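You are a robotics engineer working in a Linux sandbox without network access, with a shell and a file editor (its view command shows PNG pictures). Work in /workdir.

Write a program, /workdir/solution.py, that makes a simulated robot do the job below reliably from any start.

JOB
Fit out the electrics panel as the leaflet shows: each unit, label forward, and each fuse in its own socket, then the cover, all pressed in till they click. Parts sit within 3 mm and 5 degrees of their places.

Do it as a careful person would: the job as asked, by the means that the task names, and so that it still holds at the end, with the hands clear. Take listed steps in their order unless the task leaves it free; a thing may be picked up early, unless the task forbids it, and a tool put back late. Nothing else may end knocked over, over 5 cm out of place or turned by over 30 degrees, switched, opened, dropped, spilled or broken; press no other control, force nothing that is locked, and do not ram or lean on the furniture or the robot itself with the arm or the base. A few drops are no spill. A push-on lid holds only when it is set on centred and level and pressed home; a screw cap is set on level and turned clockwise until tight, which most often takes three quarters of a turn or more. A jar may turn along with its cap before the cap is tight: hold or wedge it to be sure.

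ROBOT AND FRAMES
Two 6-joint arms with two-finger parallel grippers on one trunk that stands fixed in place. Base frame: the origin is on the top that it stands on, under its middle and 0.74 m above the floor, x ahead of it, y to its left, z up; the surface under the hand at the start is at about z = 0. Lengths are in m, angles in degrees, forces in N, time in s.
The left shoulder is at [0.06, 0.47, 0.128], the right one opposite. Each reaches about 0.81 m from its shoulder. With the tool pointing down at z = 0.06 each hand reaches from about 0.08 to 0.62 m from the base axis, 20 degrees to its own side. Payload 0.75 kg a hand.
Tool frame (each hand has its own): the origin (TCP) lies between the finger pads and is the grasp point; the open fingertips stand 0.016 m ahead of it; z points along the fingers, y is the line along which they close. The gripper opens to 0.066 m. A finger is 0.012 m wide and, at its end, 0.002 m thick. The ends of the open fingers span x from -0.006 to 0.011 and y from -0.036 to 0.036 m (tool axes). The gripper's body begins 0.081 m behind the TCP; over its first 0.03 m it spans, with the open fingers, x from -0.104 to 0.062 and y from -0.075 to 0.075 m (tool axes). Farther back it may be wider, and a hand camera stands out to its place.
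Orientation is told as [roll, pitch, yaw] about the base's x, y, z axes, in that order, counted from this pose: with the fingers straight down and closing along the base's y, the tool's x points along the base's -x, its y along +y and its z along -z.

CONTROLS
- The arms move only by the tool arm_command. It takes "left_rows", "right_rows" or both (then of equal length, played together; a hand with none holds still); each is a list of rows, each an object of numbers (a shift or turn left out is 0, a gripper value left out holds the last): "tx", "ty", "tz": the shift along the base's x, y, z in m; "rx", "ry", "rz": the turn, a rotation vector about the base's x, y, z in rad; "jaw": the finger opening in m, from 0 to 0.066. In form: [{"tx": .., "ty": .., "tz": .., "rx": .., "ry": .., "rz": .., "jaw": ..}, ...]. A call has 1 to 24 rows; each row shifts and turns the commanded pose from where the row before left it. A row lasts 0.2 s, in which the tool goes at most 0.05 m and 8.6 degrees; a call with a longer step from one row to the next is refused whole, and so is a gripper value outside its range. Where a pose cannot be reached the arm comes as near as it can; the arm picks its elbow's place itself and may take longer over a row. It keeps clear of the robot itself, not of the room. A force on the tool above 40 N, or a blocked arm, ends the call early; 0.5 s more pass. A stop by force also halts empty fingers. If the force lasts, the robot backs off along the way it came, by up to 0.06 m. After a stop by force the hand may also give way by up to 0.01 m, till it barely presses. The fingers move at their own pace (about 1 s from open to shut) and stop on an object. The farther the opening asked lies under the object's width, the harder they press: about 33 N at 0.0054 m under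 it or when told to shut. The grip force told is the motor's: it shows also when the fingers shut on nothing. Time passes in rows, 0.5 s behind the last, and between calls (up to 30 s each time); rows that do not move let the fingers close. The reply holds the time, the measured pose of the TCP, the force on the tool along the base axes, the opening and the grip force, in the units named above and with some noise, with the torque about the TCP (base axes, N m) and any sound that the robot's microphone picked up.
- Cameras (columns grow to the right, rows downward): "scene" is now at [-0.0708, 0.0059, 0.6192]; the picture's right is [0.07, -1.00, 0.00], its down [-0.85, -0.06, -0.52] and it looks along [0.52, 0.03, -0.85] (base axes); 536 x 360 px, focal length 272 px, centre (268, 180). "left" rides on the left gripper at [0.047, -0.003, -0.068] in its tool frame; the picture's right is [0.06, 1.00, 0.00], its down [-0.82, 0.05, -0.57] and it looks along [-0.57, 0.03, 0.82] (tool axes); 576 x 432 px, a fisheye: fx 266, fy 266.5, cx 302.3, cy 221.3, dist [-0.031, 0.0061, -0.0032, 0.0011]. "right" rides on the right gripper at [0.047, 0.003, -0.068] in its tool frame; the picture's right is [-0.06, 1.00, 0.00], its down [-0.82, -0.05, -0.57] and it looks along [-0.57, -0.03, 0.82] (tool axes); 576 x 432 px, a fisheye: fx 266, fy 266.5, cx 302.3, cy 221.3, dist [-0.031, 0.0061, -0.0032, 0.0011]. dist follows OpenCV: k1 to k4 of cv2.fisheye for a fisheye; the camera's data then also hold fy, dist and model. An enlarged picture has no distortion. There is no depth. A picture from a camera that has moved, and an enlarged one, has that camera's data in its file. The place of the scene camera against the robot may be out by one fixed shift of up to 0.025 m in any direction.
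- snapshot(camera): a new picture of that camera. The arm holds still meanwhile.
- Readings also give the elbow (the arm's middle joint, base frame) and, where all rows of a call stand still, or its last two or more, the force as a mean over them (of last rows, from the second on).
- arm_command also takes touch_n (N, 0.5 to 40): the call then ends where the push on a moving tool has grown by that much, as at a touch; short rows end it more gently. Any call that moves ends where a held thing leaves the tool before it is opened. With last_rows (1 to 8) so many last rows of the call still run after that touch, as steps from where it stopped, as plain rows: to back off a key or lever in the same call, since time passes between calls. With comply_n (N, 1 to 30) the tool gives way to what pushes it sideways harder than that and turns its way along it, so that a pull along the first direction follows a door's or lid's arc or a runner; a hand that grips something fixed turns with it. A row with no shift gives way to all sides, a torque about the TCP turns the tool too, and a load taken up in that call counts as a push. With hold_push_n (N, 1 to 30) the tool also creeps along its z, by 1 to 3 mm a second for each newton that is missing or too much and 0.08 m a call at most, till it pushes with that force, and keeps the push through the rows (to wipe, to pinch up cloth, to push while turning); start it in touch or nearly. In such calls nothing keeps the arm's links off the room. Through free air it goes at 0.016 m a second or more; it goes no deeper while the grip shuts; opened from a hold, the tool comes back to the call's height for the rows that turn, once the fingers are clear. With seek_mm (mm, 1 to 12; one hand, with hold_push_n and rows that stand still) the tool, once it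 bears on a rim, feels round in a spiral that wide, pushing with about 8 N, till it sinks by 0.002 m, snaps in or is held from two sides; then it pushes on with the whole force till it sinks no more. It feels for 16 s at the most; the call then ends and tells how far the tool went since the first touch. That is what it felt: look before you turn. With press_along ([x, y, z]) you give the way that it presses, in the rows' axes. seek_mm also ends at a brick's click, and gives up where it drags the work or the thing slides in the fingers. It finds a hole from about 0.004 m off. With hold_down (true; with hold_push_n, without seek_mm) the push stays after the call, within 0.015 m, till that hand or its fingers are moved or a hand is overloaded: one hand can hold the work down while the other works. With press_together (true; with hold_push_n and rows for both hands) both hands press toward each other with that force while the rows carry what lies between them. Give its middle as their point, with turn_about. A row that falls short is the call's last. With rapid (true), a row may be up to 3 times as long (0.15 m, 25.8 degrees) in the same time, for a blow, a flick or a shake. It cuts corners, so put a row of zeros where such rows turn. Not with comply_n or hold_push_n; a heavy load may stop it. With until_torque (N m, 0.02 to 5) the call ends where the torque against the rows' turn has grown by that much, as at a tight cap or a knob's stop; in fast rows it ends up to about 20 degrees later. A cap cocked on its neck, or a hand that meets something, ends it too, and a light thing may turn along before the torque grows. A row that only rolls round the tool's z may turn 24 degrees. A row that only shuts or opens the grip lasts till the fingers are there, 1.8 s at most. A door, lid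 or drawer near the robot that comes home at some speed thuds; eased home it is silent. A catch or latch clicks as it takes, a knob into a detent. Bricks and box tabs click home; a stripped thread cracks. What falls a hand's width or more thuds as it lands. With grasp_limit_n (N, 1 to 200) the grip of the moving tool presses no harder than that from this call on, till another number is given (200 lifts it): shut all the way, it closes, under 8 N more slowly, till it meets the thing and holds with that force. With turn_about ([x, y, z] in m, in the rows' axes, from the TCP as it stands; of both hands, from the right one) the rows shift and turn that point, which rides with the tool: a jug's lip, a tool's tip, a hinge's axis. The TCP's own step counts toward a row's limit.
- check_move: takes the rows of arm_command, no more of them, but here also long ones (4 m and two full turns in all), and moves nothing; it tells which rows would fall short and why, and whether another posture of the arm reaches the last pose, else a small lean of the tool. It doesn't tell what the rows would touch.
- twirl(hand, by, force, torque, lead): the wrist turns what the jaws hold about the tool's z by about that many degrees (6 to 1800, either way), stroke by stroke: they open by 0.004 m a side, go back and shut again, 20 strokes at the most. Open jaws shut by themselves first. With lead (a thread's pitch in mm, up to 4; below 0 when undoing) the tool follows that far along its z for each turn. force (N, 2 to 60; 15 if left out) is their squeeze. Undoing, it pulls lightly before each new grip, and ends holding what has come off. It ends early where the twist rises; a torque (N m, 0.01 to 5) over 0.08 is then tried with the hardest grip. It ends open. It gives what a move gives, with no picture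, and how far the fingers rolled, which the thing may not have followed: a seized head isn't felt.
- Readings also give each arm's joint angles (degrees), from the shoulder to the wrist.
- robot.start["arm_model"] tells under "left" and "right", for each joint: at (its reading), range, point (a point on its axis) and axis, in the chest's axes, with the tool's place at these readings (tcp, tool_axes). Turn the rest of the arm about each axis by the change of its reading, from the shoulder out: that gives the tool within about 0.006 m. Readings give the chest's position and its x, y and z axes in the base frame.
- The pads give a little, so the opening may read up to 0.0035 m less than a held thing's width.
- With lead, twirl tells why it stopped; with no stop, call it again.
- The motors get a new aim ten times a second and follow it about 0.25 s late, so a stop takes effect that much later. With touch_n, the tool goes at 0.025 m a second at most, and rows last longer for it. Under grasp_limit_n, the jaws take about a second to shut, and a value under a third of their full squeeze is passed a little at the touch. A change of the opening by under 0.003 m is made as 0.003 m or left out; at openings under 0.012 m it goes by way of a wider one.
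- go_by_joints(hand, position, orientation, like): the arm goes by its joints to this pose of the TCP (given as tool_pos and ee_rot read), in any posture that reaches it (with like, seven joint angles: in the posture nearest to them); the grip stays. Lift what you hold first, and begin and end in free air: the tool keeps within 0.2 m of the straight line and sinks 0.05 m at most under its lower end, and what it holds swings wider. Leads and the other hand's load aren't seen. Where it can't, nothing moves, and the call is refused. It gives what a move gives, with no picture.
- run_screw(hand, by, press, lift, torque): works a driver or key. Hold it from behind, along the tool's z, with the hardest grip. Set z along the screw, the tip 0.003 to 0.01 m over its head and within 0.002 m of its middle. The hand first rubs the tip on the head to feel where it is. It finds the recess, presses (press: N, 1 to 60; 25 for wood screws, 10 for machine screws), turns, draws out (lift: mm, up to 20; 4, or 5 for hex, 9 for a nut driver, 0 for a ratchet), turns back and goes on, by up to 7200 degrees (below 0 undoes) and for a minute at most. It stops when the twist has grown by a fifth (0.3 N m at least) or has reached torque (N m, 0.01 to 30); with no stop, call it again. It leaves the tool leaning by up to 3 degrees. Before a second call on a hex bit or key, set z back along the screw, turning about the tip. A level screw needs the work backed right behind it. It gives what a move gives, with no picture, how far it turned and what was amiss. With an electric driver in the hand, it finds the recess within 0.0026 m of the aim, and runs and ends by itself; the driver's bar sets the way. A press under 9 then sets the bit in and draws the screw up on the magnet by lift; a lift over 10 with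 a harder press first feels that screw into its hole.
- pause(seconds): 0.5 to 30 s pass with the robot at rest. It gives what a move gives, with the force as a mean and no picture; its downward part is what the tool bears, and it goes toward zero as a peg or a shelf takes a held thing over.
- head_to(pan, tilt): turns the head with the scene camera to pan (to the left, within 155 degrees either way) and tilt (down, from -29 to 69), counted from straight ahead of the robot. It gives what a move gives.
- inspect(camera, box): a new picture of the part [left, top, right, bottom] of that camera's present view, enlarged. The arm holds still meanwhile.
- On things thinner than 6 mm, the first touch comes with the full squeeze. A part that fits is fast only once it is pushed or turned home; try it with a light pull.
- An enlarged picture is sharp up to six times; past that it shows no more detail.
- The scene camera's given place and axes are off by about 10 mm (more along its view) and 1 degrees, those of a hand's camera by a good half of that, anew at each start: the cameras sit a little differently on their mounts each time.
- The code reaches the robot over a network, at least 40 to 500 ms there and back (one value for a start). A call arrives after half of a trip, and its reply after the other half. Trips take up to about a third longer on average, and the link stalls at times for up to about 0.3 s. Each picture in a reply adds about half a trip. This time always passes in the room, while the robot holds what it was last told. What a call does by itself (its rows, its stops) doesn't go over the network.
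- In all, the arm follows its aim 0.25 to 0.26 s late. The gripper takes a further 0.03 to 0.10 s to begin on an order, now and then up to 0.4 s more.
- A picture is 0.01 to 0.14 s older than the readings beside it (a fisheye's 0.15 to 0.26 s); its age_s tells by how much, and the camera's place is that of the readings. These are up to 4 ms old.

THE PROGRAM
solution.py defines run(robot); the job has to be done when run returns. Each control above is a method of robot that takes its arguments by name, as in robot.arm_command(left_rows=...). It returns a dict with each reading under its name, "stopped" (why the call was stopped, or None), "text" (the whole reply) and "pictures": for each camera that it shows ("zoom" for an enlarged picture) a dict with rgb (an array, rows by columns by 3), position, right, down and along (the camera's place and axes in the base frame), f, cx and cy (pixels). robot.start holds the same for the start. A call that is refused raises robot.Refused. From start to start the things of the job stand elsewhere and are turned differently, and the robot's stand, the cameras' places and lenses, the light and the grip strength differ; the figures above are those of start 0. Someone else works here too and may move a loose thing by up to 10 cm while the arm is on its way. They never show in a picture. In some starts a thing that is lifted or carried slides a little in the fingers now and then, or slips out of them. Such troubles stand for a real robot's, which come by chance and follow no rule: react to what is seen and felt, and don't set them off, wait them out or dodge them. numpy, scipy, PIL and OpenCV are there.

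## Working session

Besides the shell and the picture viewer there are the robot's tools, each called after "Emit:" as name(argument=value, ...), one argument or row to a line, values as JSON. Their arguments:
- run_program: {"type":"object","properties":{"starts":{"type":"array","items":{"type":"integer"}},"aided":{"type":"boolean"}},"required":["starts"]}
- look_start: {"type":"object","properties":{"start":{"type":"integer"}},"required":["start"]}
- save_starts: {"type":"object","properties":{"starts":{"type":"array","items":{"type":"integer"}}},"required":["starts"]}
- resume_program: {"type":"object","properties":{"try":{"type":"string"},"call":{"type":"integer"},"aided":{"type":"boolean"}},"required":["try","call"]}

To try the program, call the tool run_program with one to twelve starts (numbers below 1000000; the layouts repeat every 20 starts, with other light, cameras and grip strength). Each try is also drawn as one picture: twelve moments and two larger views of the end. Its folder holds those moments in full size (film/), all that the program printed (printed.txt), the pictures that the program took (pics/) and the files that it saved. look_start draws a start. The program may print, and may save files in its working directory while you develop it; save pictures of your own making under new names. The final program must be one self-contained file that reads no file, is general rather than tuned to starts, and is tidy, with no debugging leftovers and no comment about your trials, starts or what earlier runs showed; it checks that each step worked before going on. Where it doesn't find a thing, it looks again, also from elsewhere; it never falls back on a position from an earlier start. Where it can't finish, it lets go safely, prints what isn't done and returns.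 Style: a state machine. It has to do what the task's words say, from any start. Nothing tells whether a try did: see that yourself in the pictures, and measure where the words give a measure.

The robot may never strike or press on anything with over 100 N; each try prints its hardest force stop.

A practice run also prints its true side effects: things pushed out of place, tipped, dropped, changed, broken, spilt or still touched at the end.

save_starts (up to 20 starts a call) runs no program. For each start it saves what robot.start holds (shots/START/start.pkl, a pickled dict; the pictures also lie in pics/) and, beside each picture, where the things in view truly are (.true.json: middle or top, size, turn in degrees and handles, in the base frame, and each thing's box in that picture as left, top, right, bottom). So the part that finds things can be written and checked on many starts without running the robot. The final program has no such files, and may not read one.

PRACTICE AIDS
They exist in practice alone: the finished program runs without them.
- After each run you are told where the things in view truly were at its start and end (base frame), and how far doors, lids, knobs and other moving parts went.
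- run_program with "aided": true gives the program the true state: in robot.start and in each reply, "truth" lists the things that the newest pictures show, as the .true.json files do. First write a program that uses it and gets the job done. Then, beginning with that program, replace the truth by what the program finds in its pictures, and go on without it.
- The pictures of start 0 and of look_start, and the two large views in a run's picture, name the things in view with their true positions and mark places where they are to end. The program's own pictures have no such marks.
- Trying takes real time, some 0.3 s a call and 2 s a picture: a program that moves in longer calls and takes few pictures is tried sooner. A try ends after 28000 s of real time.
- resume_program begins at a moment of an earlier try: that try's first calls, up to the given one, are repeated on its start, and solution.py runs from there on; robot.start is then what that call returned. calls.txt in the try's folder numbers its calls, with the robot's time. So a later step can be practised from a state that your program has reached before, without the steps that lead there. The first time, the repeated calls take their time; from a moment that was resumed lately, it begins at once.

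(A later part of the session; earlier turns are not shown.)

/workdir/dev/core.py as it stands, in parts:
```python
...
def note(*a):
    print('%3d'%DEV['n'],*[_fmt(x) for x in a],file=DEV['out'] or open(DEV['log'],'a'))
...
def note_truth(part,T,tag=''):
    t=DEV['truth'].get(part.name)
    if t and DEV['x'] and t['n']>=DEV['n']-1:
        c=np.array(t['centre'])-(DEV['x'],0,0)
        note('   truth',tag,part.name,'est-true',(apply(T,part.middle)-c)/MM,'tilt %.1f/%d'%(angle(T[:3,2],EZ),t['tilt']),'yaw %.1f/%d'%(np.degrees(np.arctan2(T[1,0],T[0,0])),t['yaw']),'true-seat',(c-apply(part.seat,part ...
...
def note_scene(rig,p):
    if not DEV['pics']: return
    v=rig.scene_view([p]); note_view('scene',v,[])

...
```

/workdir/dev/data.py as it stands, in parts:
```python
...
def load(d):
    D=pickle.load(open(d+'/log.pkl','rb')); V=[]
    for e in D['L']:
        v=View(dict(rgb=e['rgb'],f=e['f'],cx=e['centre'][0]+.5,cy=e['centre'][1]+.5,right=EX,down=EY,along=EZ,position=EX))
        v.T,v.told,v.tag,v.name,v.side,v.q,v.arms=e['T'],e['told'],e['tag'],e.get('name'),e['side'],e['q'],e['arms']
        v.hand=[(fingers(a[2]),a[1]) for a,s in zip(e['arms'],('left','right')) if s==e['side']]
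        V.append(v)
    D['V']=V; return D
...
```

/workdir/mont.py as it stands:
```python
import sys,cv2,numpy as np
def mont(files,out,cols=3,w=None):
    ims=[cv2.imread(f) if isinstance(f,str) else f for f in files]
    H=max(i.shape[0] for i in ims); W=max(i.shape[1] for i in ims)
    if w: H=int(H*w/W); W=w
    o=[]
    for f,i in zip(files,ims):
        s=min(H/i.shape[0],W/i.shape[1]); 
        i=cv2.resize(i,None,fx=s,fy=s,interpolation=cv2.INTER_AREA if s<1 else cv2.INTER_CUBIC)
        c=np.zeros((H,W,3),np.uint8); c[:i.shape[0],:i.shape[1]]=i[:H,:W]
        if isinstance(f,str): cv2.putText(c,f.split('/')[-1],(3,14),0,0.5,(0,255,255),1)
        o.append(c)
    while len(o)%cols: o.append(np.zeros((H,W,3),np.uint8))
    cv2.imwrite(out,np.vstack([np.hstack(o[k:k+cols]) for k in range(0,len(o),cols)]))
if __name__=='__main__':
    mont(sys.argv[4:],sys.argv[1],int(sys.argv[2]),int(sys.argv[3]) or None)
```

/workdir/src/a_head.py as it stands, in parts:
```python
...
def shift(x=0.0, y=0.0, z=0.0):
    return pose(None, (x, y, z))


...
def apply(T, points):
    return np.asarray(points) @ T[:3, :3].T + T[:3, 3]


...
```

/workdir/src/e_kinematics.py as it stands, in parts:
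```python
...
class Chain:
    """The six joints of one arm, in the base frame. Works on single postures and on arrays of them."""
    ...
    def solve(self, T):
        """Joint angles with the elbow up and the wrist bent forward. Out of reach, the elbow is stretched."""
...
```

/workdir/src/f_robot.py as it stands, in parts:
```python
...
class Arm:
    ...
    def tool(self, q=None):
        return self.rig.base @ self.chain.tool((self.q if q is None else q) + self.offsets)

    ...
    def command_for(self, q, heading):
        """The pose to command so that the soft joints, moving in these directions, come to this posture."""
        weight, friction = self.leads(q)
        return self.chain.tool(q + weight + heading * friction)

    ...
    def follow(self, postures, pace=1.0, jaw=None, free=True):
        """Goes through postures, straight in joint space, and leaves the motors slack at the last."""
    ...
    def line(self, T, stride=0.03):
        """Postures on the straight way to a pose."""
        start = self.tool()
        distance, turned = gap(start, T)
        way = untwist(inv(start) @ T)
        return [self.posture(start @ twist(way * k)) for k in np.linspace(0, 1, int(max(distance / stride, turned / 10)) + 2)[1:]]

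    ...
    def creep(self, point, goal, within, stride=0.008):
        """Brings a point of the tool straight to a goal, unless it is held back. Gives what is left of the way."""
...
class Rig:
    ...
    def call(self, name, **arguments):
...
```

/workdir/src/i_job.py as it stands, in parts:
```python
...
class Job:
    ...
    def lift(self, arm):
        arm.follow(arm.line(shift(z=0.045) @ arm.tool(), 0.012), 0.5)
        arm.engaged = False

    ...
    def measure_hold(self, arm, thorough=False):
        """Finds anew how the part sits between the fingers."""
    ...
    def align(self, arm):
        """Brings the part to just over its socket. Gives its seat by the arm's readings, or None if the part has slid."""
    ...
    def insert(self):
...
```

```bash
cd /workdir && cat > dev/t23.py <<'E'
import sys; sys.path.insert(0,'/workdir/dev')
from core import *
for run in sys.argv[1:]:
    R=pickle.load(open(f'runs/{run}/raw.pkl','rb')); ch=Chain('left'); prev=None
    for r in R[:45]:
        if r['side']!='left': continue
        qa=ch.solve(r['aim'])/DEG
        if prev is not None and r['tag']!='go': print(r['tag'],'dcmd',qa-prev[0],'dq',r['q']/DEG-prev[1],'dp',(r['pose'][:3,3]-prev[2])/MM, 'lead',qa-r['q']/DEG)
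        prev=(qa,r['q']/DEG,r['pose'][:3,3])
E
python dev/t23.py 016_start2 017_start2 | cut -c1-190
```

```text
pause dcmd [ 0.06 -0.4   0.4  -0.17 -0.27  0.05] dq [ 0.01 -0.02  0.03 -0.   -0.01  0.01] dp [-0.1  0.   0. ] lead [-0.1  -1.14 -1.    0.21  0.39 -0.08]
pause dcmd [0. 0. 0. 0. 0. 0.] dq [ 0.   -0.04  0.06 -0.   -0.02  0.  ] dp [-0.1  0.1  0.1] lead [-0.11 -1.1  -1.06  0.21  0.41 -0.08]
pause dcmd [0. 0. 0. 0. 0. 0.] dq [ 0.03  0.09 -0.18 -0.05  0.18  0.02] dp [-0.1  0.   0.1] lead [-0.13 -1.19 -0.88  0.26  0.23 -0.11]
pause dcmd [0. 0. 0. 0. 0. 0.] dq [ 0.01 -0.02  0.03 -0.   -0.01  0.01] dp [-0.1  0.   0. ] lead [-0.14 -1.17 -0.91  0.26  0.25 -0.12]
zero dcmd [0. 0. 0. 0. 0. 0.] dq [ 0.    0.   -0.02 -0.    0.02 -0.  ] dp [0.  0.  0.1] lead [-0.14 -1.17 -0.89  0.26  0.22 -0.12]
zero dcmd [0. 0. 0. 0. 0. 0.] dq [-0.01 -0.03  0.03  0.   -0.   -0.01] dp [0.  0.1 0.1] lead [-0.14 -1.15 -0.92  0.26  0.23 -0.11]
zero dcmd [0. 0. 0. 0. 0. 0.] dq [ 0.01 -0.02  0.03 -0.   -0.01  0.01] dp [-0.1  0.   0. ] lead [-0.15 -1.13 -0.95  0.26  0.24 -0.12]
zero dcmd [0. 0. 0. 0. 0. 0.] dq [ 0.    0.   -0.02 -0.    0.02 -0.  ] dp [0.  0.  0.1] lead [-0.15 -1.13 -0.92  0.26  0.22 -0.12]
down dcmd [ 0.   -0.08  0.53  0.   -0.45  0.  ] dq [0. 0. 0. 0. 0. 0.] dp [0. 0. 0.] lead [-0.15 -1.22 -0.39  0.26 -0.23 -0.12]
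down dcmd [ 0.   -0.08  0.52  0.   -0.45  0.  ] dq [ 0.01 -0.03  0.38  0.01 -0.57 -0.09] dp [ 0.3 -0.8 -1.7] lead [-0.16 -1.27 -0.25  0.25 -0.1  -0.03]
down dcmd [ 0.   -0.07  0.51  0.   -0.44  0.  ] dq [-0.02 -0.    0.9   0.16 -0.58 -0.  ] dp [-0.7  0.5 -4.7] lead [-0.13 -1.33 -0.64  0.09  0.03 -0.03]
down dcmd [ 0.   -0.06  0.5   0.   -0.43  0.  ] dq [-0.03  0.02  0.05  0.05 -0.16 -0.03] dp [ 0.3 -0.3 -0.5] lead [-0.1  -1.42 -0.19  0.04 -0.24  0.  ]
down dcmd [ 0.   -0.06  0.49  0.   -0.43  0.  ] dq [ 0.03 -0.07  0.64 -0.09 -0.62  0.03] dp [ 0.1 -0.1 -2.7] lead [-0.13 -1.42 -0.34  0.12 -0.05 -0.02]
down dcmd [ 0.   -0.05  0.48  0.   -0.43  0.  ] dq [ 0.02  0.07  0.4  -0.01 -0.25  0.02] dp [-0.3  0.3 -2.8] lead [-0.15 -1.54 -0.26  0.14 -0.22 -0.04]
down dcmd [ 0.   -0.05  0.47  0.   -0.42  0.  ] dq [ 0.01  0.03  0.7   0.04 -0.59  0.01] dp [-0.3  0.1 -3.9] lead [-0.16 -1.62 -0.49  0.1  -0.05 -0.05]
down dcmd [ 0.   -0.04  0.46  0.   -0.42  0.  ] dq [-0.04 -0.04  0.28 -0.04 -0.38  0.06] dp [ 0.6 -0.1 -1.1] lead [-0.12 -1.62 -0.31  0.14 -0.09 -0.11]
down dcmd [ 0.   -0.04  0.45  0.   -0.41  0.  ] dq [-0.   -0.07  0.76  0.04 -0.55 -0.1 ] dp [-0.4  0.5 -3.3] lead [-0.12 -1.58 -0.63  0.1   0.05 -0.01]
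down dcmd [ 0.   -0.03  0.44  0.   -0.41  0.  ] dq [ 0.02  0.03  0.27 -0.   -0.3   0.02] dp [-0.1 -0.2 -1.7] lead [-0.14 -1.65 -0.45  0.1  -0.06 -0.03]
down dcmd [ 0.   -0.03  0.43  0.   -0.4   0.  ] dq [-0.06 -0.1   0.41  0.05 -0.4   0.05] dp [ 0.3  0.2 -1.2] lead [-0.08 -1.57 -0.44  0.05 -0.07 -0.08]
down dcmd [ 0.   -0.02  0.42 -0.   -0.4   0.  ] dq [ 0.01  0.05  0.24 -0.   -0.28  0.01] dp [ 0.  -0.2 -1.7] lead [-0.09 -1.64 -0.25  0.05 -0.18 -0.09]
down dcmd [ 0.   -0.02  0.42 -0.   -0.4   0.  ] dq [ 0.    0.07  0.34 -0.   -0.4   0.  ] dp [ 0.1 -0.2 -2.4] lead [-0.09 -1.73 -0.17  0.05 -0.17 -0.09]
down dcmd [ 0.   -0.02  0.41 -0.   -0.39  0.  ] dq [-0.   -0.08  1.01 -0.01 -0.7   0.  ] dp [-0.5  1.  -4.5] lead [-0.09 -1.66 -0.77  0.06  0.13 -0.09]
pause dcmd [0. 0. 0. 0. 0. 0.] dq [-0.01 -0.03  0.05  0.   -0.02 -0.01] dp [0.  0.1 0. ] lead [-0.09 -1.64 -0.81  0.06  0.15 -0.09]
pause dcmd [0. 0. 0. 0. 0. 0.] dq [ 0.   -0.   -0.02  0.    0.02 -0.  ] dp [0.  0.  0.1] lead [-0.09 -1.64 -0.79  0.06  0.14 -0.09]
pause dcmd [0. 0. 0. 0. 0. 0.] dq [-0.01 -0.03  0.03  0.   -0.   -0.01] dp [0.  0.1 0.1] lead [-0.08 -1.61 -0.82  0.06  0.14 -0.08]
x dcmd [ 0.05 -0.07  0.13 -0.   -0.06  0.05] dq [ 0.   -0.   -0.02  0.    0.02 -0.  ] dp [0.  0.  0.1] lead [-0.03 -1.68 -0.67  0.06  0.06 -0.03]
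x dcmd [ 0.05 -0.07  0.13 -0.   -0.06  0.05] dq [-0.02 -0.09  0.14  0.05 -0.14 -0.02] dp [0.  0.  0.1] lead [ 0.03 -1.67 -0.68  0.01  0.14  0.03]
x dcmd [ 0.05 -0.07  0.13 -0.   -0.06  0.05] dq [ 0.01 -0.02  0.01 -0.    0.01  0.01] dp [-0.1  0.   0.1] lead [ 0.07 -1.73 -0.56  0.01  0.08  0.07]
x dcmd [ 0.05 -0.07  0.13 -0.   -0.06  0.05] dq [ 0.05 -0.01 -0.04  0.    0.05 -0.05] dp [-0.4 -0.2  0.3] lead [ 0.07 -1.79 -0.39  0.   -0.03  0.17]
x dcmd [ 0.05 -0.07  0.13 -0.   -0.06  0.05] dq [ 0.01 -0.01  0.04 -0.   -0.03  0.01] dp [-0.1  0.  -0.1] lead [ 0.1  -1.85 -0.31  0.   -0.05  0.21]
x dcmd [ 0.05 -0.07  0.13 -0.   -0.06  0.05] dq [ 0.06 -0.02  0.04 -0.   -0.02  0.06] dp [-0.5 -0.2  0. ] lead [ 0.09 -1.9  -0.22  0.   -0.09  0.2 ]
x dcmd [ 0.05 -0.07  0.13 -0.   -0.06  0.05] dq [ 0.04 -0.03  0.56 -0.06 -0.21  0.05] dp [-0.8  1.  -2.6] lead [ 0.1  -1.94 -0.65  0.06  0.07  0.2 ]
x dcmd [ 0.05 -0.07  0.13 -0.   -0.06  0.05] dq [ 0.05 -0.05  0.08  0.   -0.04  0.05] dp [-0.5 -0.1  0. ] lead [ 0.09 -1.96 -0.6   0.06  0.05  0.19]
pause dcmd [-0.11 -0.    0.11  0.04 -0.1  -0.  ] dq [ 0.04 -0.01 -0.03 -0.1   0.02  0.08] dp [0.1 0.  0.2] lead [ 0.12 -0.93 -0.5   0.05  0.1  -0.07]
pause dcmd [0. 0. 0. 0. 0. 0.] dq [ 0.07 -0.01 -0.03 -0.1   0.03  0.1 ] dp [ 0.  -0.1  0.2] lead [ 0.05 -0.92 -0.47  0.15  0.07 -0.17]
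pause dcmd [0. 0. 0. 0. 0. 0.] dq [ 0.   -0.05  0.04  0.01 -0.09 -0.  ] dp [ 0.  -0.1  0.1] lead [ 0.05 -0.87 -0.51  0.14  0.16 -0.17]
pause dcmd [0. 0. 0. 0. 0. 0.] dq [ 0.02  0.02 -0.05 -0.    0.02  0.02] dp [ 0.  -0.2  0.1] lead [ 0.03 -0.89 -0.47  0.14  0.14 -0.19]
zero dcmd [0. 0. 0. 0. 0. 0.] dq [ 0.   -0.01 -0.01  0.    0.02 -0.  ] dp [0.  0.  0.1] lead [ 0.03 -0.88 -0.45  0.14  0.12 -0.19]
zero dcmd [0. 0. 0. 0. 0. 0.] dq [0. 0. 0. 0. 0. 0.] dp [0. 0. 0.] lead [ 0.03 -0.88 -0.45  0.14  0.12 -0.19]
zero dcmd [0. 0. 0. 0. 0. 0.] dq [ 0.01  0.01 -0.03  0.    0.02 -0.09] dp [ 0.  -0.1  0.1] lead [ 0.02 -0.89 -0.42  0.14  0.1  -0.1 ]
zero dcmd [0. 0. 0. 0. 0. 0.] dq [ 0.   -0.01 -0.01  0.    0.02 -0.  ] dp [0.  0.  0.1] lead [ 0.02 -0.89 -0.41  0.14  0.08 -0.1 ]
j1 dcmd [0.   0.15 0.   0.   0.   0.  ] dq [-0.01 -0.11 -0.28  0.13  0.35  0.3 ] dp [-0.5  0.2  2.5] lead [-0.12 -0.84 -0.99  0.06  0.25 -0.25]
j1 dcmd [ 0.    0.15  0.   -0.   -0.    0.  ] dq [ 0.01  0.06 -0.85 -0.04  0.66 -0.  ] dp [ 0.2 -0.2  3.9] lead [-0.12 -0.75 -0.13  0.1  -0.4  -0.25]
j1 dcmd [0.   0.15 0.   0.   0.   0.  ] dq [-0.02  0.01  0.02  0.05 -0.12 -0.02] dp [ 0.2 -0.3 -0.2] lead [-0.1  -0.61 -0.15  0.05 -0.29 -0.23]
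j1 dcmd [-0.    0.15 -0.    0.    0.   -0.  ] dq [-0.01 -0.04  0.13  0.   -0.09 -0.  ] dp [ 0.   0.1 -0.3] lead [-0.1  -0.42 -0.28  0.05 -0.2  -0.23]
j1 dcmd [ 0.    0.15  0.   -0.    0.    0.  ] dq [-0.02  0.2  -0.15 -0.1   0.12 -0.03] dp [ 0.5  0.2 -1.1] lead [-0.08 -0.47 -0.13  0.15 -0.32 -0.2 ]
j1 dcmd [ 0.    0.15 -0.    0.    0.    0.  ] dq [ 0.03 -0.06  0.34 -0.   -0.28  0.03] dp [-0.3 -0.1 -1.2] lead [-0.11 -0.26 -0.48  0.15 -0.04 -0.23]
j1 dcmd [ 0.    0.15 -0.    0.    0.    0.  ] dq [ 0.02  0.    0.12 -0.04 -0.25  0.02] dp [ 0.2 -0.5 -0.6] lead [-0.13 -0.11 -0.59  0.18  0.21 -0.25]
j1 dcmd [ 0.    0.15  0.    0.   -0.    0.  ] dq [ 0.01  0.47 -0.02 -0.05  0.44  0.01] dp [-0.6  1.2 -4.4] lead [-0.14 -0.43 -0.57  0.23 -0.22 -0.26]
j1 dcmd [ 0.    0.15  0.   -0.    0.    0.  ] dq [-0.05 -0.02  0.12  0.06 -0.41 -0.04] dp [ 0.7 -0.8 -0.4] lead [-0.1  -0.26 -0.7   0.17  0.18 -0.22]
j4 dcmd [ 0.   -0.    0.    0.    0.08  0.  ] dq [0. 0. 0. 0. 0. 0.] dp [0. 0. 0.] lead [-0.06 -1.32 -0.79  0.04  0.34 -0.11]
j4 dcmd [0.   0.   0.   0.   0.08 0.  ] dq [ 0.    0.   -0.02 -0.    0.02 -0.  ] dp [0.  0.  0.1] lead [-0.06 -1.32 -0.76  0.04  0.39 -0.11]
j4 dcmd [ 0.    0.    0.   -0.    0.08 -0.  ] dq [ 0.01 -0.01  0.01 -0.    0.01  0.01] dp [-0.1  0.   0.1] lead [-0.07 -1.31 -0.77  0.04  0.47 -0.12]
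j4 dcmd [-0.    0.    0.    0.    0.08 -0.  ] dq [ 0.02  0.01 -0.73 -0.06  1.03  0.02] dp [-0.7  1.2  3.7] lead [-0.09 -1.32 -0.04  0.1  -0.49 -0.14]
j4 dcmd [ 0.    0.   -0.   -0.    0.08  0.  ] dq [-0.01 -0.07  0.09  0.05 -0.1  -0.01] dp [ 0.  -0.1  0.2] lead [-0.08 -1.25 -0.12  0.05 -0.3  -0.13]
j4 dcmd [ 0.   -0.    0.    0.    0.08  0.  ] dq [-0.    0.05 -0.11 -0.    0.06 -0.  ] dp [ 0.1 -0.1  0.1] lead [-0.07 -1.3  -0.01  0.05 -0.28 -0.12]
j4 dcmd [ 0.    0.    0.   -0.    0.08  0.  ] dq [ 0.02  0.01  0.05 -0.05  0.02  0.01] dp [-0.1  0.2 -0.4] lead [-0.09 -1.32 -0.06  0.1  -0.22 -0.14]
j4 dcmd [ 0.   -0.    0.   -0.    0.08  0.  ] dq [-0.04  0.02 -0.    0.09  0.03 -0.03] dp [ 0.   0.1 -0.2] lead [-0.05 -1.34 -0.06  0.01 -0.17 -0.11]
j4 dcmd [0.   0.   0.   0.   0.08 0.  ] dq [ 0.03 -0.    0.08 -0.05  0.01  0.02] dp [-0.2  0.2 -0.4] lead [-0.08 -1.34 -0.14  0.06 -0.1  -0.13]
j0 dcmd [ 0.06  0.    0.    0.   -0.    0.  ] dq [ 0.    0.01 -0.05 -0.    0.04 -0.  ] dp [0.  0.  0.2] lead [ 0.03 -1.67 -0.21  0.04 -0.09 -0.09]
j0 dcmd [ 0.06 -0.    0.   -0.   -0.    0.  ] dq [-0.02 -0.1   0.17  0.05 -0.15 -0.01] dp [0.  0.  0.1] lead [ 0.1  -1.56 -0.38 -0.01  0.06 -0.07]
j0 dcmd [ 0.06  0.   -0.    0.    0.    0.  ] dq [ 0.02 -0.    0.01 -0.   -0.    0.02] dp [-0.2 -0.1  0. ] lead [ 0.14 -1.56 -0.39 -0.01  0.06 -0.1 ]
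j0 dcmd [ 0.06  0.    0.    0.   -0.    0.  ] dq [ 0.04  0.07 -0.13 -0.05  0.14  0.03] dp [-0.2  0.   0. ] lead [ 0.16 -1.63 -0.26  0.04 -0.08 -0.13]
j0 dcmd [ 0.06  0.   -0.   -0.    0.    0.  ] dq [ 0.14  0.02  0.08 -0.05 -0.01  0.04] dp [-1.1 -0.4 -0.6] lead [ 0.08 -1.65 -0.34  0.09 -0.07 -0.16]
j0 dcmd [ 0.06 -0.    0.    0.   -0.    0.  ] dq [ 0.04 -0.04  0.09 -0.   -0.05  0.04] dp [-0.4 -0.1 -0.1] lead [ 0.1  -1.61 -0.44  0.09 -0.01 -0.21]
j0 dcmd [0.06 0.   0.   0.   0.   0.  ] dq [ 0.17  0.01 -0.23 -0.14  0.26 -0.04] dp [-1.1 -0.4  1.1] lead [-0.01 -1.62 -0.21  0.22 -0.27 -0.17]
j0 dcmd [ 0.06 -0.    0.   -0.    0.    0.  ] dq [ 0.1  -0.05 -0.08  0.05  0.05 -0.  ] dp [-0.9 -0.6  0.9] lead [-0.05 -1.57 -0.12  0.17 -0.32 -0.17]
j0 dcmd [ 0.06  0.   -0.   -0.    0.    0.  ] dq [-0.04  0.05 -0.22  0.05  0.09 -0.04] dp [ 0.4 -0.2  0.7] lead [ 0.06 -1.62  0.1   0.12 -0.4  -0.13]
j5 dcmd [ 0.    0.   -0.   -0.    0.    0.15] dq [ 0.    0.01 -0.05 -0.    0.04 -0.  ] dp [0.  0.  0.2] lead [-0.08 -1.45 -0.7   0.12  0.16  0.09]
j5 dcmd [0.   0.   0.   0.   0.   0.15] dq [ 0.    0.01 -0.05 -0.    0.04 -0.  ] dp [0.  0.  0.2] lead [-0.08 -1.46 -0.65  0.12  0.12  0.24]
j5 dcmd [0.   0.   0.   0.   0.   0.15] dq [-0.01  0.01 -0.15 -0.1   0.32  0.18] dp [0.1 0.8 0.7] lead [-0.06 -1.47 -0.5   0.22 -0.2   0.21]
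j5 dcmd [0.   0.   0.   0.   0.   0.15] dq [-0.02 -0.04  0.    0.05 -0.05  0.08] dp [ 0.1 -0.1  0.4] lead [-0.04 -1.42 -0.5   0.17 -0.16  0.28]
j5 dcmd [0.   0.   0.   0.   0.   0.15] dq [-0.03  0.04 -0.09  0.22  0.06  0.19] dp [-0.4 -0.3  0.1] lead [-0.01 -1.46 -0.41 -0.06 -0.22  0.24]
j5 dcmd [0.   0.   0.   0.   0.   0.15] dq [-0.05 -0.08  0.13  0.05 -0.13 -0.05] dp [0.3 0.1 0.1] lead [ 0.04 -1.38 -0.54 -0.11 -0.08  0.43]
j5 dcmd [0.   0.   0.   0.   0.   0.15] dq [-0.    0.05 -0.35 -0.09  0.24  0.39] dp [0.4 0.  1.3] lead [ 0.04 -1.43 -0.19 -0.02 -0.33  0.2 ]
j5 dcmd [0.   0.   0.   0.   0.   0.15] dq [ 0.03 -0.06  0.08 -0.09 -0.07  0.02] dp [0.  0.  0.1] lead [ 0.01 -1.38 -0.28  0.07 -0.25  0.32]
```

```bash
cd /workdir && cat > tmp/cfg.py <<'E'
resume='019_start0/ckpt/186.pkl'
def edit(job,state):
    arm=job.holder; part=job.part; rig=job.rig
    for off in [(0,0),(1.5,0),(0,2),(-2.5,-1.5)]:
        job.measure_hold(arm)
        seat=job.align(arm)
        if seat is None: seat=job.align(arm)
        arm.follow(arm.line(shift(*np.array(off)*MM, 0) @ seat @ shift(z=part.travel+0.005) @ inv(arm.held)),0.6)
        note('XX before',off,tw(inv(seat)@arm.tool()@arm.held),DEV['t'])
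        rig.clicked=False
        r=rig.call('arm_command', **{arm.side+'_rows':[{}]*2}, hold_push_n=20, seek_mm=4, press_along=[0,0,-1])
        note('XX after',tw(inv(seat)@arm.tool()@arm.held),arm.force,DEV['t'],r['stopped'],[l for l in r['text'].split('\n') if not l.startswith(('left_','right_','chest','head'))])
        note_scene(rig, part.seat[:3, 3]); note_truth(part, arm.tool() @ arm.held)
        arm.aim=arm.command_for(arm.q,0); arm.aim_known=False
        rig.call('pause',seconds=1)
        note('XX pause',tw(inv(seat)@arm.tool()@arm.held),arm.force)
        job.lift(arm)
        note('XX lifted',tw(inv(seat)@arm.tool()@arm.held),arm.force)
    return State.DONE
E
```

```text
(no output)
```

Emit:
resume_program(
  try="019_start0",
  call=186,
  aided=true,
)

```text
start 0: the program ran to its end; ended at 371 s after 17 calls; force stops 0; side effects: loom fuse yellow is still touched; picture: runs/020_start0/film.png
truly, at the start (base frame, m): ignition unit middle [0.422, -0.261, 0.026], turned 123.0 degrees; voltage regulator middle [0.215, -0.098, 0.026], turned 97.0 degrees; starter relay middle [0.207, 0.067, 0.028], turned -159.0 degrees; flasher relay middle [0.282, -0.262, 0.029], turned 155.0 degrees; red fuse middle [0.264, -0.16, 0.029], turned -90.0 degrees; blue fuse middle [0.329, 0.165, 0.029], turned -90.0 degrees; yellow fuse middle [0.264, -0.205, 0.029], turned -90.0 degrees; fuse cover middle [0.241, 0.252, 0.026], turned -76.0 degrees; electrics panel middle [0.345, 0.0, 0.034], turned -90.0 degrees; electrics board middle [0.344, 0.0, 0.014], turned -90.0 degrees; electrics leaflet middle [0.611, -0.107, 0.133], turned -90.0 degrees
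truly, at the end (base frame, m): ignition unit middle [0.422, -0.261, 0.026], turned 123.0 degrees; voltage regulator middle [0.215, -0.098, 0.026], turned 97.0 degrees; starter relay middle [0.207, 0.067, 0.028], turned -159.0 degrees; flasher relay middle [0.278, -0.26, 0.029], turned 155.0 degrees; red fuse middle [0.323, -0.01, 0.058], turned -90.0 degrees; blue fuse middle [0.322, -0.036, 0.056], turned -90.0 degrees; yellow fuse middle [0.325, -0.061, 0.086], turned -89.0 degrees; fuse cover middle [0.241, 0.252, 0.026], turned -76.0 degrees; electrics panel middle [0.345, 0.0, 0.034], turned -90.0 degrees; electrics board middle [0.344, 0.0, 0.014], turned -90.0 degrees; electrics leaflet middle [0.611, -0.107, 0.133], turned -90.0 degrees
Traceback (most recent call last):
  File "solution.py", line 8, in run
    if 'edit' in cfg: state=cfg['edit'](job,state) or state
                            ~~~~~~~~~~~^^^^^^^^^^^
  File "<string>", line 8, in edit
ValueError: matmul: Input operand 1 does not have enough dimensions (has 0, gufunc core with signature (n?,k),(k,m?)->(n?,m?) requires 1)
```

```bash
cd /workdir; cat runs/020_start0/log.txt | cut -c1-420
```

```text
187    slid? (0.91 0.91 0.63 0.55 0.58 0.87 0.63 0.79 0.67 0.63)
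187 hold right 0.34 0.91 282.00 4.00 [0.03 -0.01 -0.21 0.16 0.00 0.33]
187    truth  yellow fuse est-true [0.10 -0.22 -0.89] tilt 0.4/1 yaw -1.0/-90 true-seat [-57 -143 18]
189    slid? (0.93 0.93 0.60 0.65 0.54 0.89 0.71 0.79 0.77 0.61)
189 hold right 0.36 0.93 284.00 4.00 [0.69 0.08 -1.55 -0.11 0.01 -0.55]
189    truth  yellow fuse est-true [-0.05 -0.36 0.88] tilt 0.2/0 yaw 0.5/-89 true-seat [-0.50 0.00 40]
190 seat 0.73 808.30 [-0.21 -0.37 0.03 0.00 0.14 0.00]
190 align [-0.47 0.03 41 0.13 0.01 0.55]
192    slid? (0.93 0.86 0.58 0.61 0.60 0.92 0.74 0.79 0.74 0.76)
192 hold right 0.33 0.93 278.00 4.00 [-0.06 -0.01 0.13 0.44 0.01 0.20]
192    truth  yellow fuse est-true [0.25 -0.23 0.35] tilt 0.6/0 yaw -0.1/-89 true-seat [0.50 -1.00 18]
193 seat 0.75 596.70 [0.37 -0.34 0.12 0.09 0.07 -0.02]
193 align [0.34 -0.95 18 -0.67 -0.01 -0.12]
194 XX before (0 0) [0.58 -1.58 10 0.03 0.20 -0.08] 346.40
195    TEXT heard: snap | stopped in row 2 (right hand): it sank and bears again, or is held from two sides; the commanded pose is now the measured one
195 XX after [-0.00 0.34 -0.28 0.54 0.01 -0.02] [0.20 -0.60 3.90] 357.90 stopped in row 2 (right hand): it sank and bears again, or is held from two sides; the commanded pose is now the measured one (time_s: 357.9 right joints allow a turn about the tool's z of: [110.0, -230.0] the right tool went since the first touch: [-0.0028, -0.0012, -0.007] heard: snap stopped in row 2 (right hand): it sank and bears again, or 
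196    truth  yellow fuse est-true [-0.12 -0.11 0.06] tilt 0.6/1 yaw -0.0/-89 true-seat [0.50 0.00 -0.22]
197 XX pause [0.04 0.25 -0.17 0.54 -0.10 -0.01] [0.10 -0.90 0.50]
198    TEXT heard: pop
198 XX lifted [-1.80 -1.28 41 0.31 0.17 -0.02] [1.10 2.60 0.00]
199    slid? (0.96 0.94 0.64 0.66 0.67 0.89 0.73 0.79 0.74 0.71)
199 hold right 0.37 0.96 246.00 4.00 [0.06 0.03 -0.17 -0.10 0.01 -0.21]
199    truth  yellow fuse est-true [0.11 -0.72 0.38] tilt 0.6/1 yaw 0.2/-89 true-seat [-1.50 -1.00 41]
201    slid? (0.91 0.91 0.56 0.66 0.57 0.93 0.69 0.79 0.74 0.70)
201 hold right 0.34 0.93 295.00 4.00 [1.27 -0.00 -4.86 -0.37 -0.00 0.46]
201    truth  yellow fuse est-true [-1.37 -0.31 5.44] tilt 0.6/0 yaw -0.3/-89 true-seat [0.50 0.00 38]
203    slid? (0.97 0.98 0.66 0.71 0.98 0.82 0.59 0.85 0.84 0.53)
203 hold right 0.36 0.98 263.00 4.00 [-1.47 -0.05 5.38 0.32 0.01 -0.42]
203    truth  yellow fuse est-true [-0.32 -0.76 0.61] tilt 0.6/0 yaw 0.6/-89 true-seat [2.50 1.00 31]
203 Traceback (most recent call last):
  File "solution.py", line 8, in run
    if 'edit' in cfg: state=cfg['edit'](job,state) or state
                            ~~~~~~~~~~~^^^^^^^^^^^
  File "<string>", line 8, in edit
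ValueError: matmul: Input operand 1 does not have enough dimensions (has 0, gufunc core with signature (n?,k),(k,m?)->(n?,m?) requires 1)
```

```bash
cd /workdir && python mont.py tmp/m.jpg 4 400 runs/020_start0/dbg/{187,199,201,203}_hold.jpg
```

```text
(no output)
```

View /workdir/tmp/m.jpg

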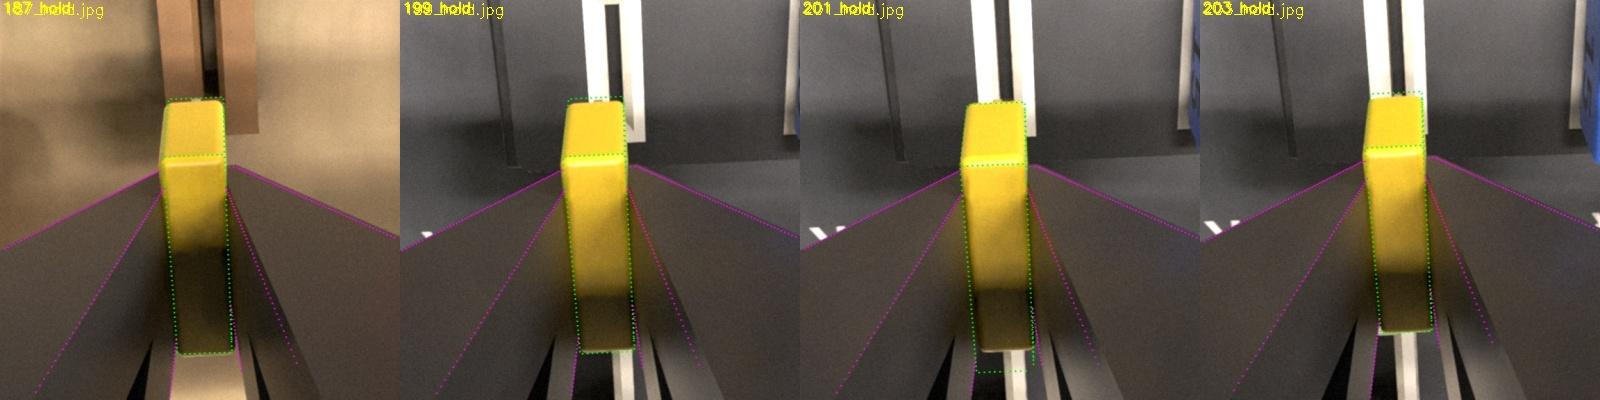

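```bash
cd /workdir && cat > tmp/cfg.py <<'E'
resume='019_start0/ckpt/186.pkl'
def edit(job,state):
    arm=job.holder; part=job.part; rig=job.rig
    seat=job.align(arm)
    for mode,off in [('f',(0,0)),('c',(0,0)),('f',(0,0)),('c',(0,0)),('c',(2,0)),('c',(0,2)),('c',(-2.5,-1.5)),('c',(0,-3))]:
        goal=shift(*np.array(off)*MM, 0) @ seat
        arm.follow(arm.line(goal @ shift(z=part.travel+(0.005 if mode=='f' else 0.012)) @ inv(arm.held)),0.6)
        if mode=='c': arm.creep(arm.held[:3,3],apply(goal,(0,0,part.travel+0.002)),0.001,0.005)
        note('XX before',mode,off,tw(inv(seat)@arm.tool()@arm.held),DEV['t'])
        rig.clicked=False
        r=rig.call('arm_command', **{arm.side+'_rows':[{}]*2}, hold_push_n=20, seek_mm=4, press_along=[0,0,-1])
        note('XX after',tw(inv(seat)@arm.tool()@arm.held),arm.force,DEV['t'],[l for l in r['text'].split('\n') if 'went' in l])
        note_scene(rig, part.seat[:3, 3]); note_truth(part, arm.tool() @ arm.held)
        arm.aim=arm.command_for(arm.q,0); arm.aim_known=False
        job.lift(arm)
        note('XX lifted',tw(inv(seat)@arm.tool()@arm.held),arm.force)
    job.measure_hold(arm)
    return State.DONE
E
```

```text
(no output)
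```

Emit:
resume_program(
  try="019_start0",
  call=186,
  aided=true,
)

```text
start 0: the program ran to its end; ended at 474 s after 60 calls; force stops 0; side effects: loom fuse yellow is still touched; picture: runs/021_start0/film.png
truly, at the start (base frame, m): ignition unit middle [0.422, -0.261, 0.026], turned 123.0 degrees; voltage regulator middle [0.215, -0.098, 0.026], turned 97.0 degrees; starter relay middle [0.207, 0.067, 0.028], turned -159.0 degrees; flasher relay middle [0.282, -0.262, 0.029], turned 155.0 degrees; red fuse middle [0.264, -0.16, 0.029], turned -90.0 degrees; blue fuse middle [0.329, 0.165, 0.029], turned -90.0 degrees; yellow fuse middle [0.264, -0.205, 0.029], turned -90.0 degrees; fuse cover middle [0.241, 0.252, 0.026], turned -76.0 degrees; electrics panel middle [0.345, 0.0, 0.034], turned -90.0 degrees; electrics board middle [0.344, 0.0, 0.014], turned -90.0 degrees; electrics leaflet middle [0.611, -0.107, 0.133], turned -90.0 degrees
truly, at the end (base frame, m): ignition unit middle [0.423, -0.261, 0.026], turned 123.0 degrees; voltage regulator middle [0.215, -0.097, 0.026], turned 97.0 degrees; starter relay middle [0.208, 0.067, 0.028], turned -159.0 degrees; flasher relay middle [0.275, -0.259, 0.029], turned 155.0 degrees; red fuse middle [0.323, -0.009, 0.058], turned -90.0 degrees; blue fuse middle [0.322, -0.035, 0.056], turned -90.0 degrees; yellow fuse middle [0.323, -0.061, 0.097], turned -89.0 degrees; fuse cover middle [0.241, 0.252, 0.026], turned -76.0 degrees; electrics panel middle [0.345, 0.001, 0.034], turned -90.0 degrees; electrics board middle [0.344, 0.0, 0.014], turned -90.0 degrees; electrics leaflet middle [0.611, -0.107, 0.133], turned -90.0 degrees
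Not done: ignition unit, voltage regulator, starter relay, flasher relay, yellow fuse, fuse cover
```

```bash
cd /workdir; cat runs/021_start0/log.txt | grep -v slid | cut -c1-220
```

```text
188 hold right 0.37 0.92 283.00 4.00 [0.64 0.07 -1.65 0.04 0.01 -0.33]
188    truth  yellow fuse est-true [0.23 -0.41 0.07] tilt 0.2/0 yaw 0.2/-89 true-seat [0.50 1.00 40]
189 seat 0.73 811.20 [0.05 -0.31 -0.27 0.09 0.13 -0.01]
189 align [0.56 0.94 40 -0.24 0.01 0.16]
191 hold right 0.35 0.94 279.00 4.00 [0.03 -0.00 0.02 0.44 0.01 0.27]
191    truth  yellow fuse est-true [-0.58 -0.53 0.42] tilt 0.3/0 yaw -0.3/-90 true-seat [1.50 0.00 17]
192 seat 0.74 603.70 [-0.06 -0.20 -0.16 0.09 0.03 0.03]
192 align [0.95 -0.35 17 -0.36 0.03 -0.32]
193 XX before f (0 0) [-0.34 -0.57 11 -0.06 0.14 0.12] 345.40
194    TEXT heard: snap | stopped in row 2 (right hand): it sank and bears again, or is held from two sides; the commanded pose is now the measured one
194 XX after [0.35 0.34 0.01 2.33 -1.35 0.57] [-0.60 -0.10 5.30] 355.60 (the right tool went since the first touch: [-0.0011, -0.0014, -0.0062])
195    truth  yellow fuse est-true [-0.43 -0.27 0.07] tilt 2.7/2 yaw 0.6/-89 true-seat [0.50 0.00 -0.22]
196    TEXT heard: pop
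196 XX lifted [-1.03 -0.94 41 2.00 -1.30 0.47] [-0.30 -0.60 -1.70]
197    creep -2 [0.00 0.00 0.00] [-0.49 -0.27 -1.13]
198    creep -1 [-0.40 -0.05 -0.23] [-0.88 -0.26 -1.36]
199    creep 0 [-0.16 0.68 0.22] [-1.05 0.41 -1.01]
200    creep 1 [-0.57 0.27 -0.61] [-1.60 0.64 -1.73]
200 XX before c (0 0) [0.57 -0.27 9.11 0.33 -0.16 0.04] 364.90
201    TEXT heard: snap | stopped in row 2 (right hand): it sank and bears again, or is held from two sides; the commanded pose is now the measured one
201 XX after [0.74 0.13 -0.04 1.23 -0.75 0.32] [-1.30 -1.30 4.60] 370.40 (the right tool went since the first touch: [-0.0004, -0.0001, -0.0055])
202    truth  yellow fuse est-true [0.06 -0.29 0.02] tilt 1.5/1 yaw 0.3/-89 true-seat [0.50 0.00 -0.22]
203    TEXT heard: pop
203 XX lifted [0.73 0.59 42 1.00 -0.49 0.30] [0.90 1.90 0.20]
204 XX before f (0 0) [0.60 1.17 10 -0.06 -0.17 -0.08] 375.90
205    TEXT heard: snap | stopped in row 2 (right hand): it sank and bears again, or is held from two sides; the commanded pose is now the measured one
205 XX after [-0.16 0.46 0.02 2.14 -0.86 0.15] [2.80 4.20 7.60] 384.70 (the right tool went since the first touch: [-0.0015, -0.0029, -0.007])
206    truth  yellow fuse est-true [0.14 -0.12 0.07] tilt 2.4/3 yaw 0.2/-89 true-seat [-0.50 0.00 -0.22]
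207    TEXT heard: pop
207 XX lifted [-0.56 -0.14 42 2.00 -0.81 0.14] [0.00 1.10 -0.20]
208    creep -1 [0.00 0.00 0.00] [0.51 -0.47 0.03]
209    creep 0 [-2.95 0.66 -0.95] [-2.47 0.26 -0.97]
210    creep 1 [-1.68 1.75 -0.53] [-3.96 1.85 -1.07]
211    creep 2 [0.47 0.19 0.48] [-3.27 1.92 -0.39]
211 XX before c (0 0) [-0.47 -0.19 8.02 0.13 -0.05 0.34] 393.90
212    TEXT heard: snap | stopped in row 2 (right hand): it sank and bears again, or is held from two sides; the commanded pose is now the measured one
212 XX after [0.48 0.39 -0.02 0.73 -0.55 0.40] [0.10 -1.00 4.00] 398.10 (the right tool went since the first touch: [0.0005, 0.0, -0.0051])
213    truth  yellow fuse est-true [-0.17 0.05 0.05] tilt 1.0/1 yaw 0.4/-89 true-seat [0.50 0.00 -0.22]
214    TEXT heard: pop
214 XX lifted [-1.02 -0.78 42 0.41 -0.29 0.29] [-0.90 -2.60 -1.60]
215    creep -1 [0.00 0.00 0.00] [-0.58 -0.38 0.85]
216    creep 0 [-0.95 -1.36 -1.64] [-1.42 -1.56 -0.83]
217    creep 1 [-0.21 0.21 -0.31] [-1.59 -1.33 -0.41]
217 XX before c (2 0) [2.21 -0.21 8.82 0.23 -0.26 -0.06] 406.10
218    TEXT heard: snap | stopped in row 2 (right hand): it sank and bears again, or is held from two sides; the commanded pose is now the measured one
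218 XX after [0.69 0.62 -0.15 1.23 -0.65 0.31] [-1.20 -0.40 4.10] 414.90 (the right tool went since the first touch: [-0.001, -0.0003, -0.006])
219    truth  yellow fuse est-true [0.03 0.20 -0.08] tilt 1.5/1 yaw 0.3/-89 true-seat [0.50 0.00 -0.22]
220    TEXT heard: pop
220 XX lifted [-0.36 -0.15 44 1.11 -0.50 0.19] [-2.40 -4.10 -1.80]
221    creep -1 [0.00 0.00 0.00] [-0.47 0.28 0.76]
222    creep 0 [1.20 -1.19 -1.05] [0.81 -0.77 -0.31]
223    creep 1 [1.11 -0.63 -0.51] [1.78 -1.27 -0.40]
224    creep 2 [1.32 -0.33 0.19] [2.98 -1.54 0.00]
225    creep 3 [0.30 1.71 2.15] [3.04 -0.06 2.11]
226    creep 4 [-0.16 1.56 1.74] [2.81 1.28 2.98]
227    creep 5 [-0.66 1.41 1.74] [2.17 2.48 4.00]
228    creep 6 [-0.96 1.35 1.53] [1.28 3.65 4.84]
229    creep 7 [-0.22 -0.26 0.54] [1.23 3.27 4.73]
229 XX before c (0 2) [0.22 2.25 7.96 -0.66 0.05 0.31] 430.10
230    TEXT heard: snap | stopped in row 2 (right hand): it sank and bears again, or is held from two sides; the commanded pose is now the measured one
230 XX after [0.79 0.60 -0.26 1.43 -0.45 0.31] [-0.50 -1.40 4.30] 438.60 (the right tool went since the first touch: [-0.0009, -0.0059, -0.007])
231    truth  yellow fuse est-true [0.16 0.14 -0.19] tilt 1.6/2 yaw 0.3/-89 true-seat [0.50 0.00 -0.22]
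232    TEXT heard: pop
232 XX lifted [0.08 0.05 42 1.20 -0.19 0.39] [1.80 3.00 0.40]
233    creep -1 [0.00 0.00 0.00] [-0.48 0.65 0.65]
234    creep 0 [0.22 -1.15 -3.46] [-0.12 -0.36 -2.84]
235    creep 1 [0.21 -0.65 -1.32] [0.04 -0.89 -2.79]
236    creep 2 [0.46 -0.70 -0.23] [0.43 -1.58 -2.49]
236 XX before c (-2.50 -1.50) [-2.96 -0.80 8.73 0.24 -0.27 0.05] 447.70
237    TEXT heard: snap | stopped in row 2 (right hand): it sank and bears again, or is held from two sides; the commanded pose is now the measured one
237 XX after [-0.47 0.41 -0.04 1.44 -1.38 -0.15] [-0.90 -1.10 4.60] 452.30 (the right tool went since the first touch: [0.0016, 0.0004, -0.0068])
238    truth  yellow fuse est-true [-0.26 -0.05 0.02] tilt 2.0/2 yaw -0.1/-89 true-seat [-0.50 0.00 -0.22]
239    TEXT heard: pop
239 XX lifted [-0.23 0.56 42 1.21 -1.22 -0.17] [3.50 3.90 0.60]
240    creep -1 [0.00 0.00 0.00] [1.22 0.43 0.27]
241    creep 0 [-0.44 -0.73 -2.01] [0.89 -0.15 -1.81]
242    creep 1 [-0.02 0.03 -0.93] [0.87 -0.04 -1.96]
242 XX before c (0 -3) [0.02 -3.03 9.44 0.23 -0.25 0.15] 460.40
243    TEXT heard: snap | stopped in row 2 (right hand): it sank and bears again, or is held from two sides; the commanded pose is now the measured one
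243 XX after [0.49 0.84 -0.41 0.54 -0.76 0.10] [-1.00 -0.60 4.40] 469.50 (the right tool went since the first touch: [-0.0003, 0.0032, -0.0069])
244    truth  yellow fuse est-true [-0.19 -0.46 -0.34] tilt 1.0/0 yaw 0.1/-89 true-seat [0.50 1.00 -0.22]
245    TEXT heard: pop
245 XX lifted [0.52 1.51 43 0.31 -0.60 0.08] [3.80 5.30 1.10]
246 hold right 0.33 0.90 257.00 4.00 [1.20 -0.02 -5.19 -0.26 -0.00 0.66]
246    truth  yellow fuse est-true [-1.37 0.19 4.77] tilt 0.9/1 yaw -0.6/-89 true-seat [0.50 1.00 43]
```

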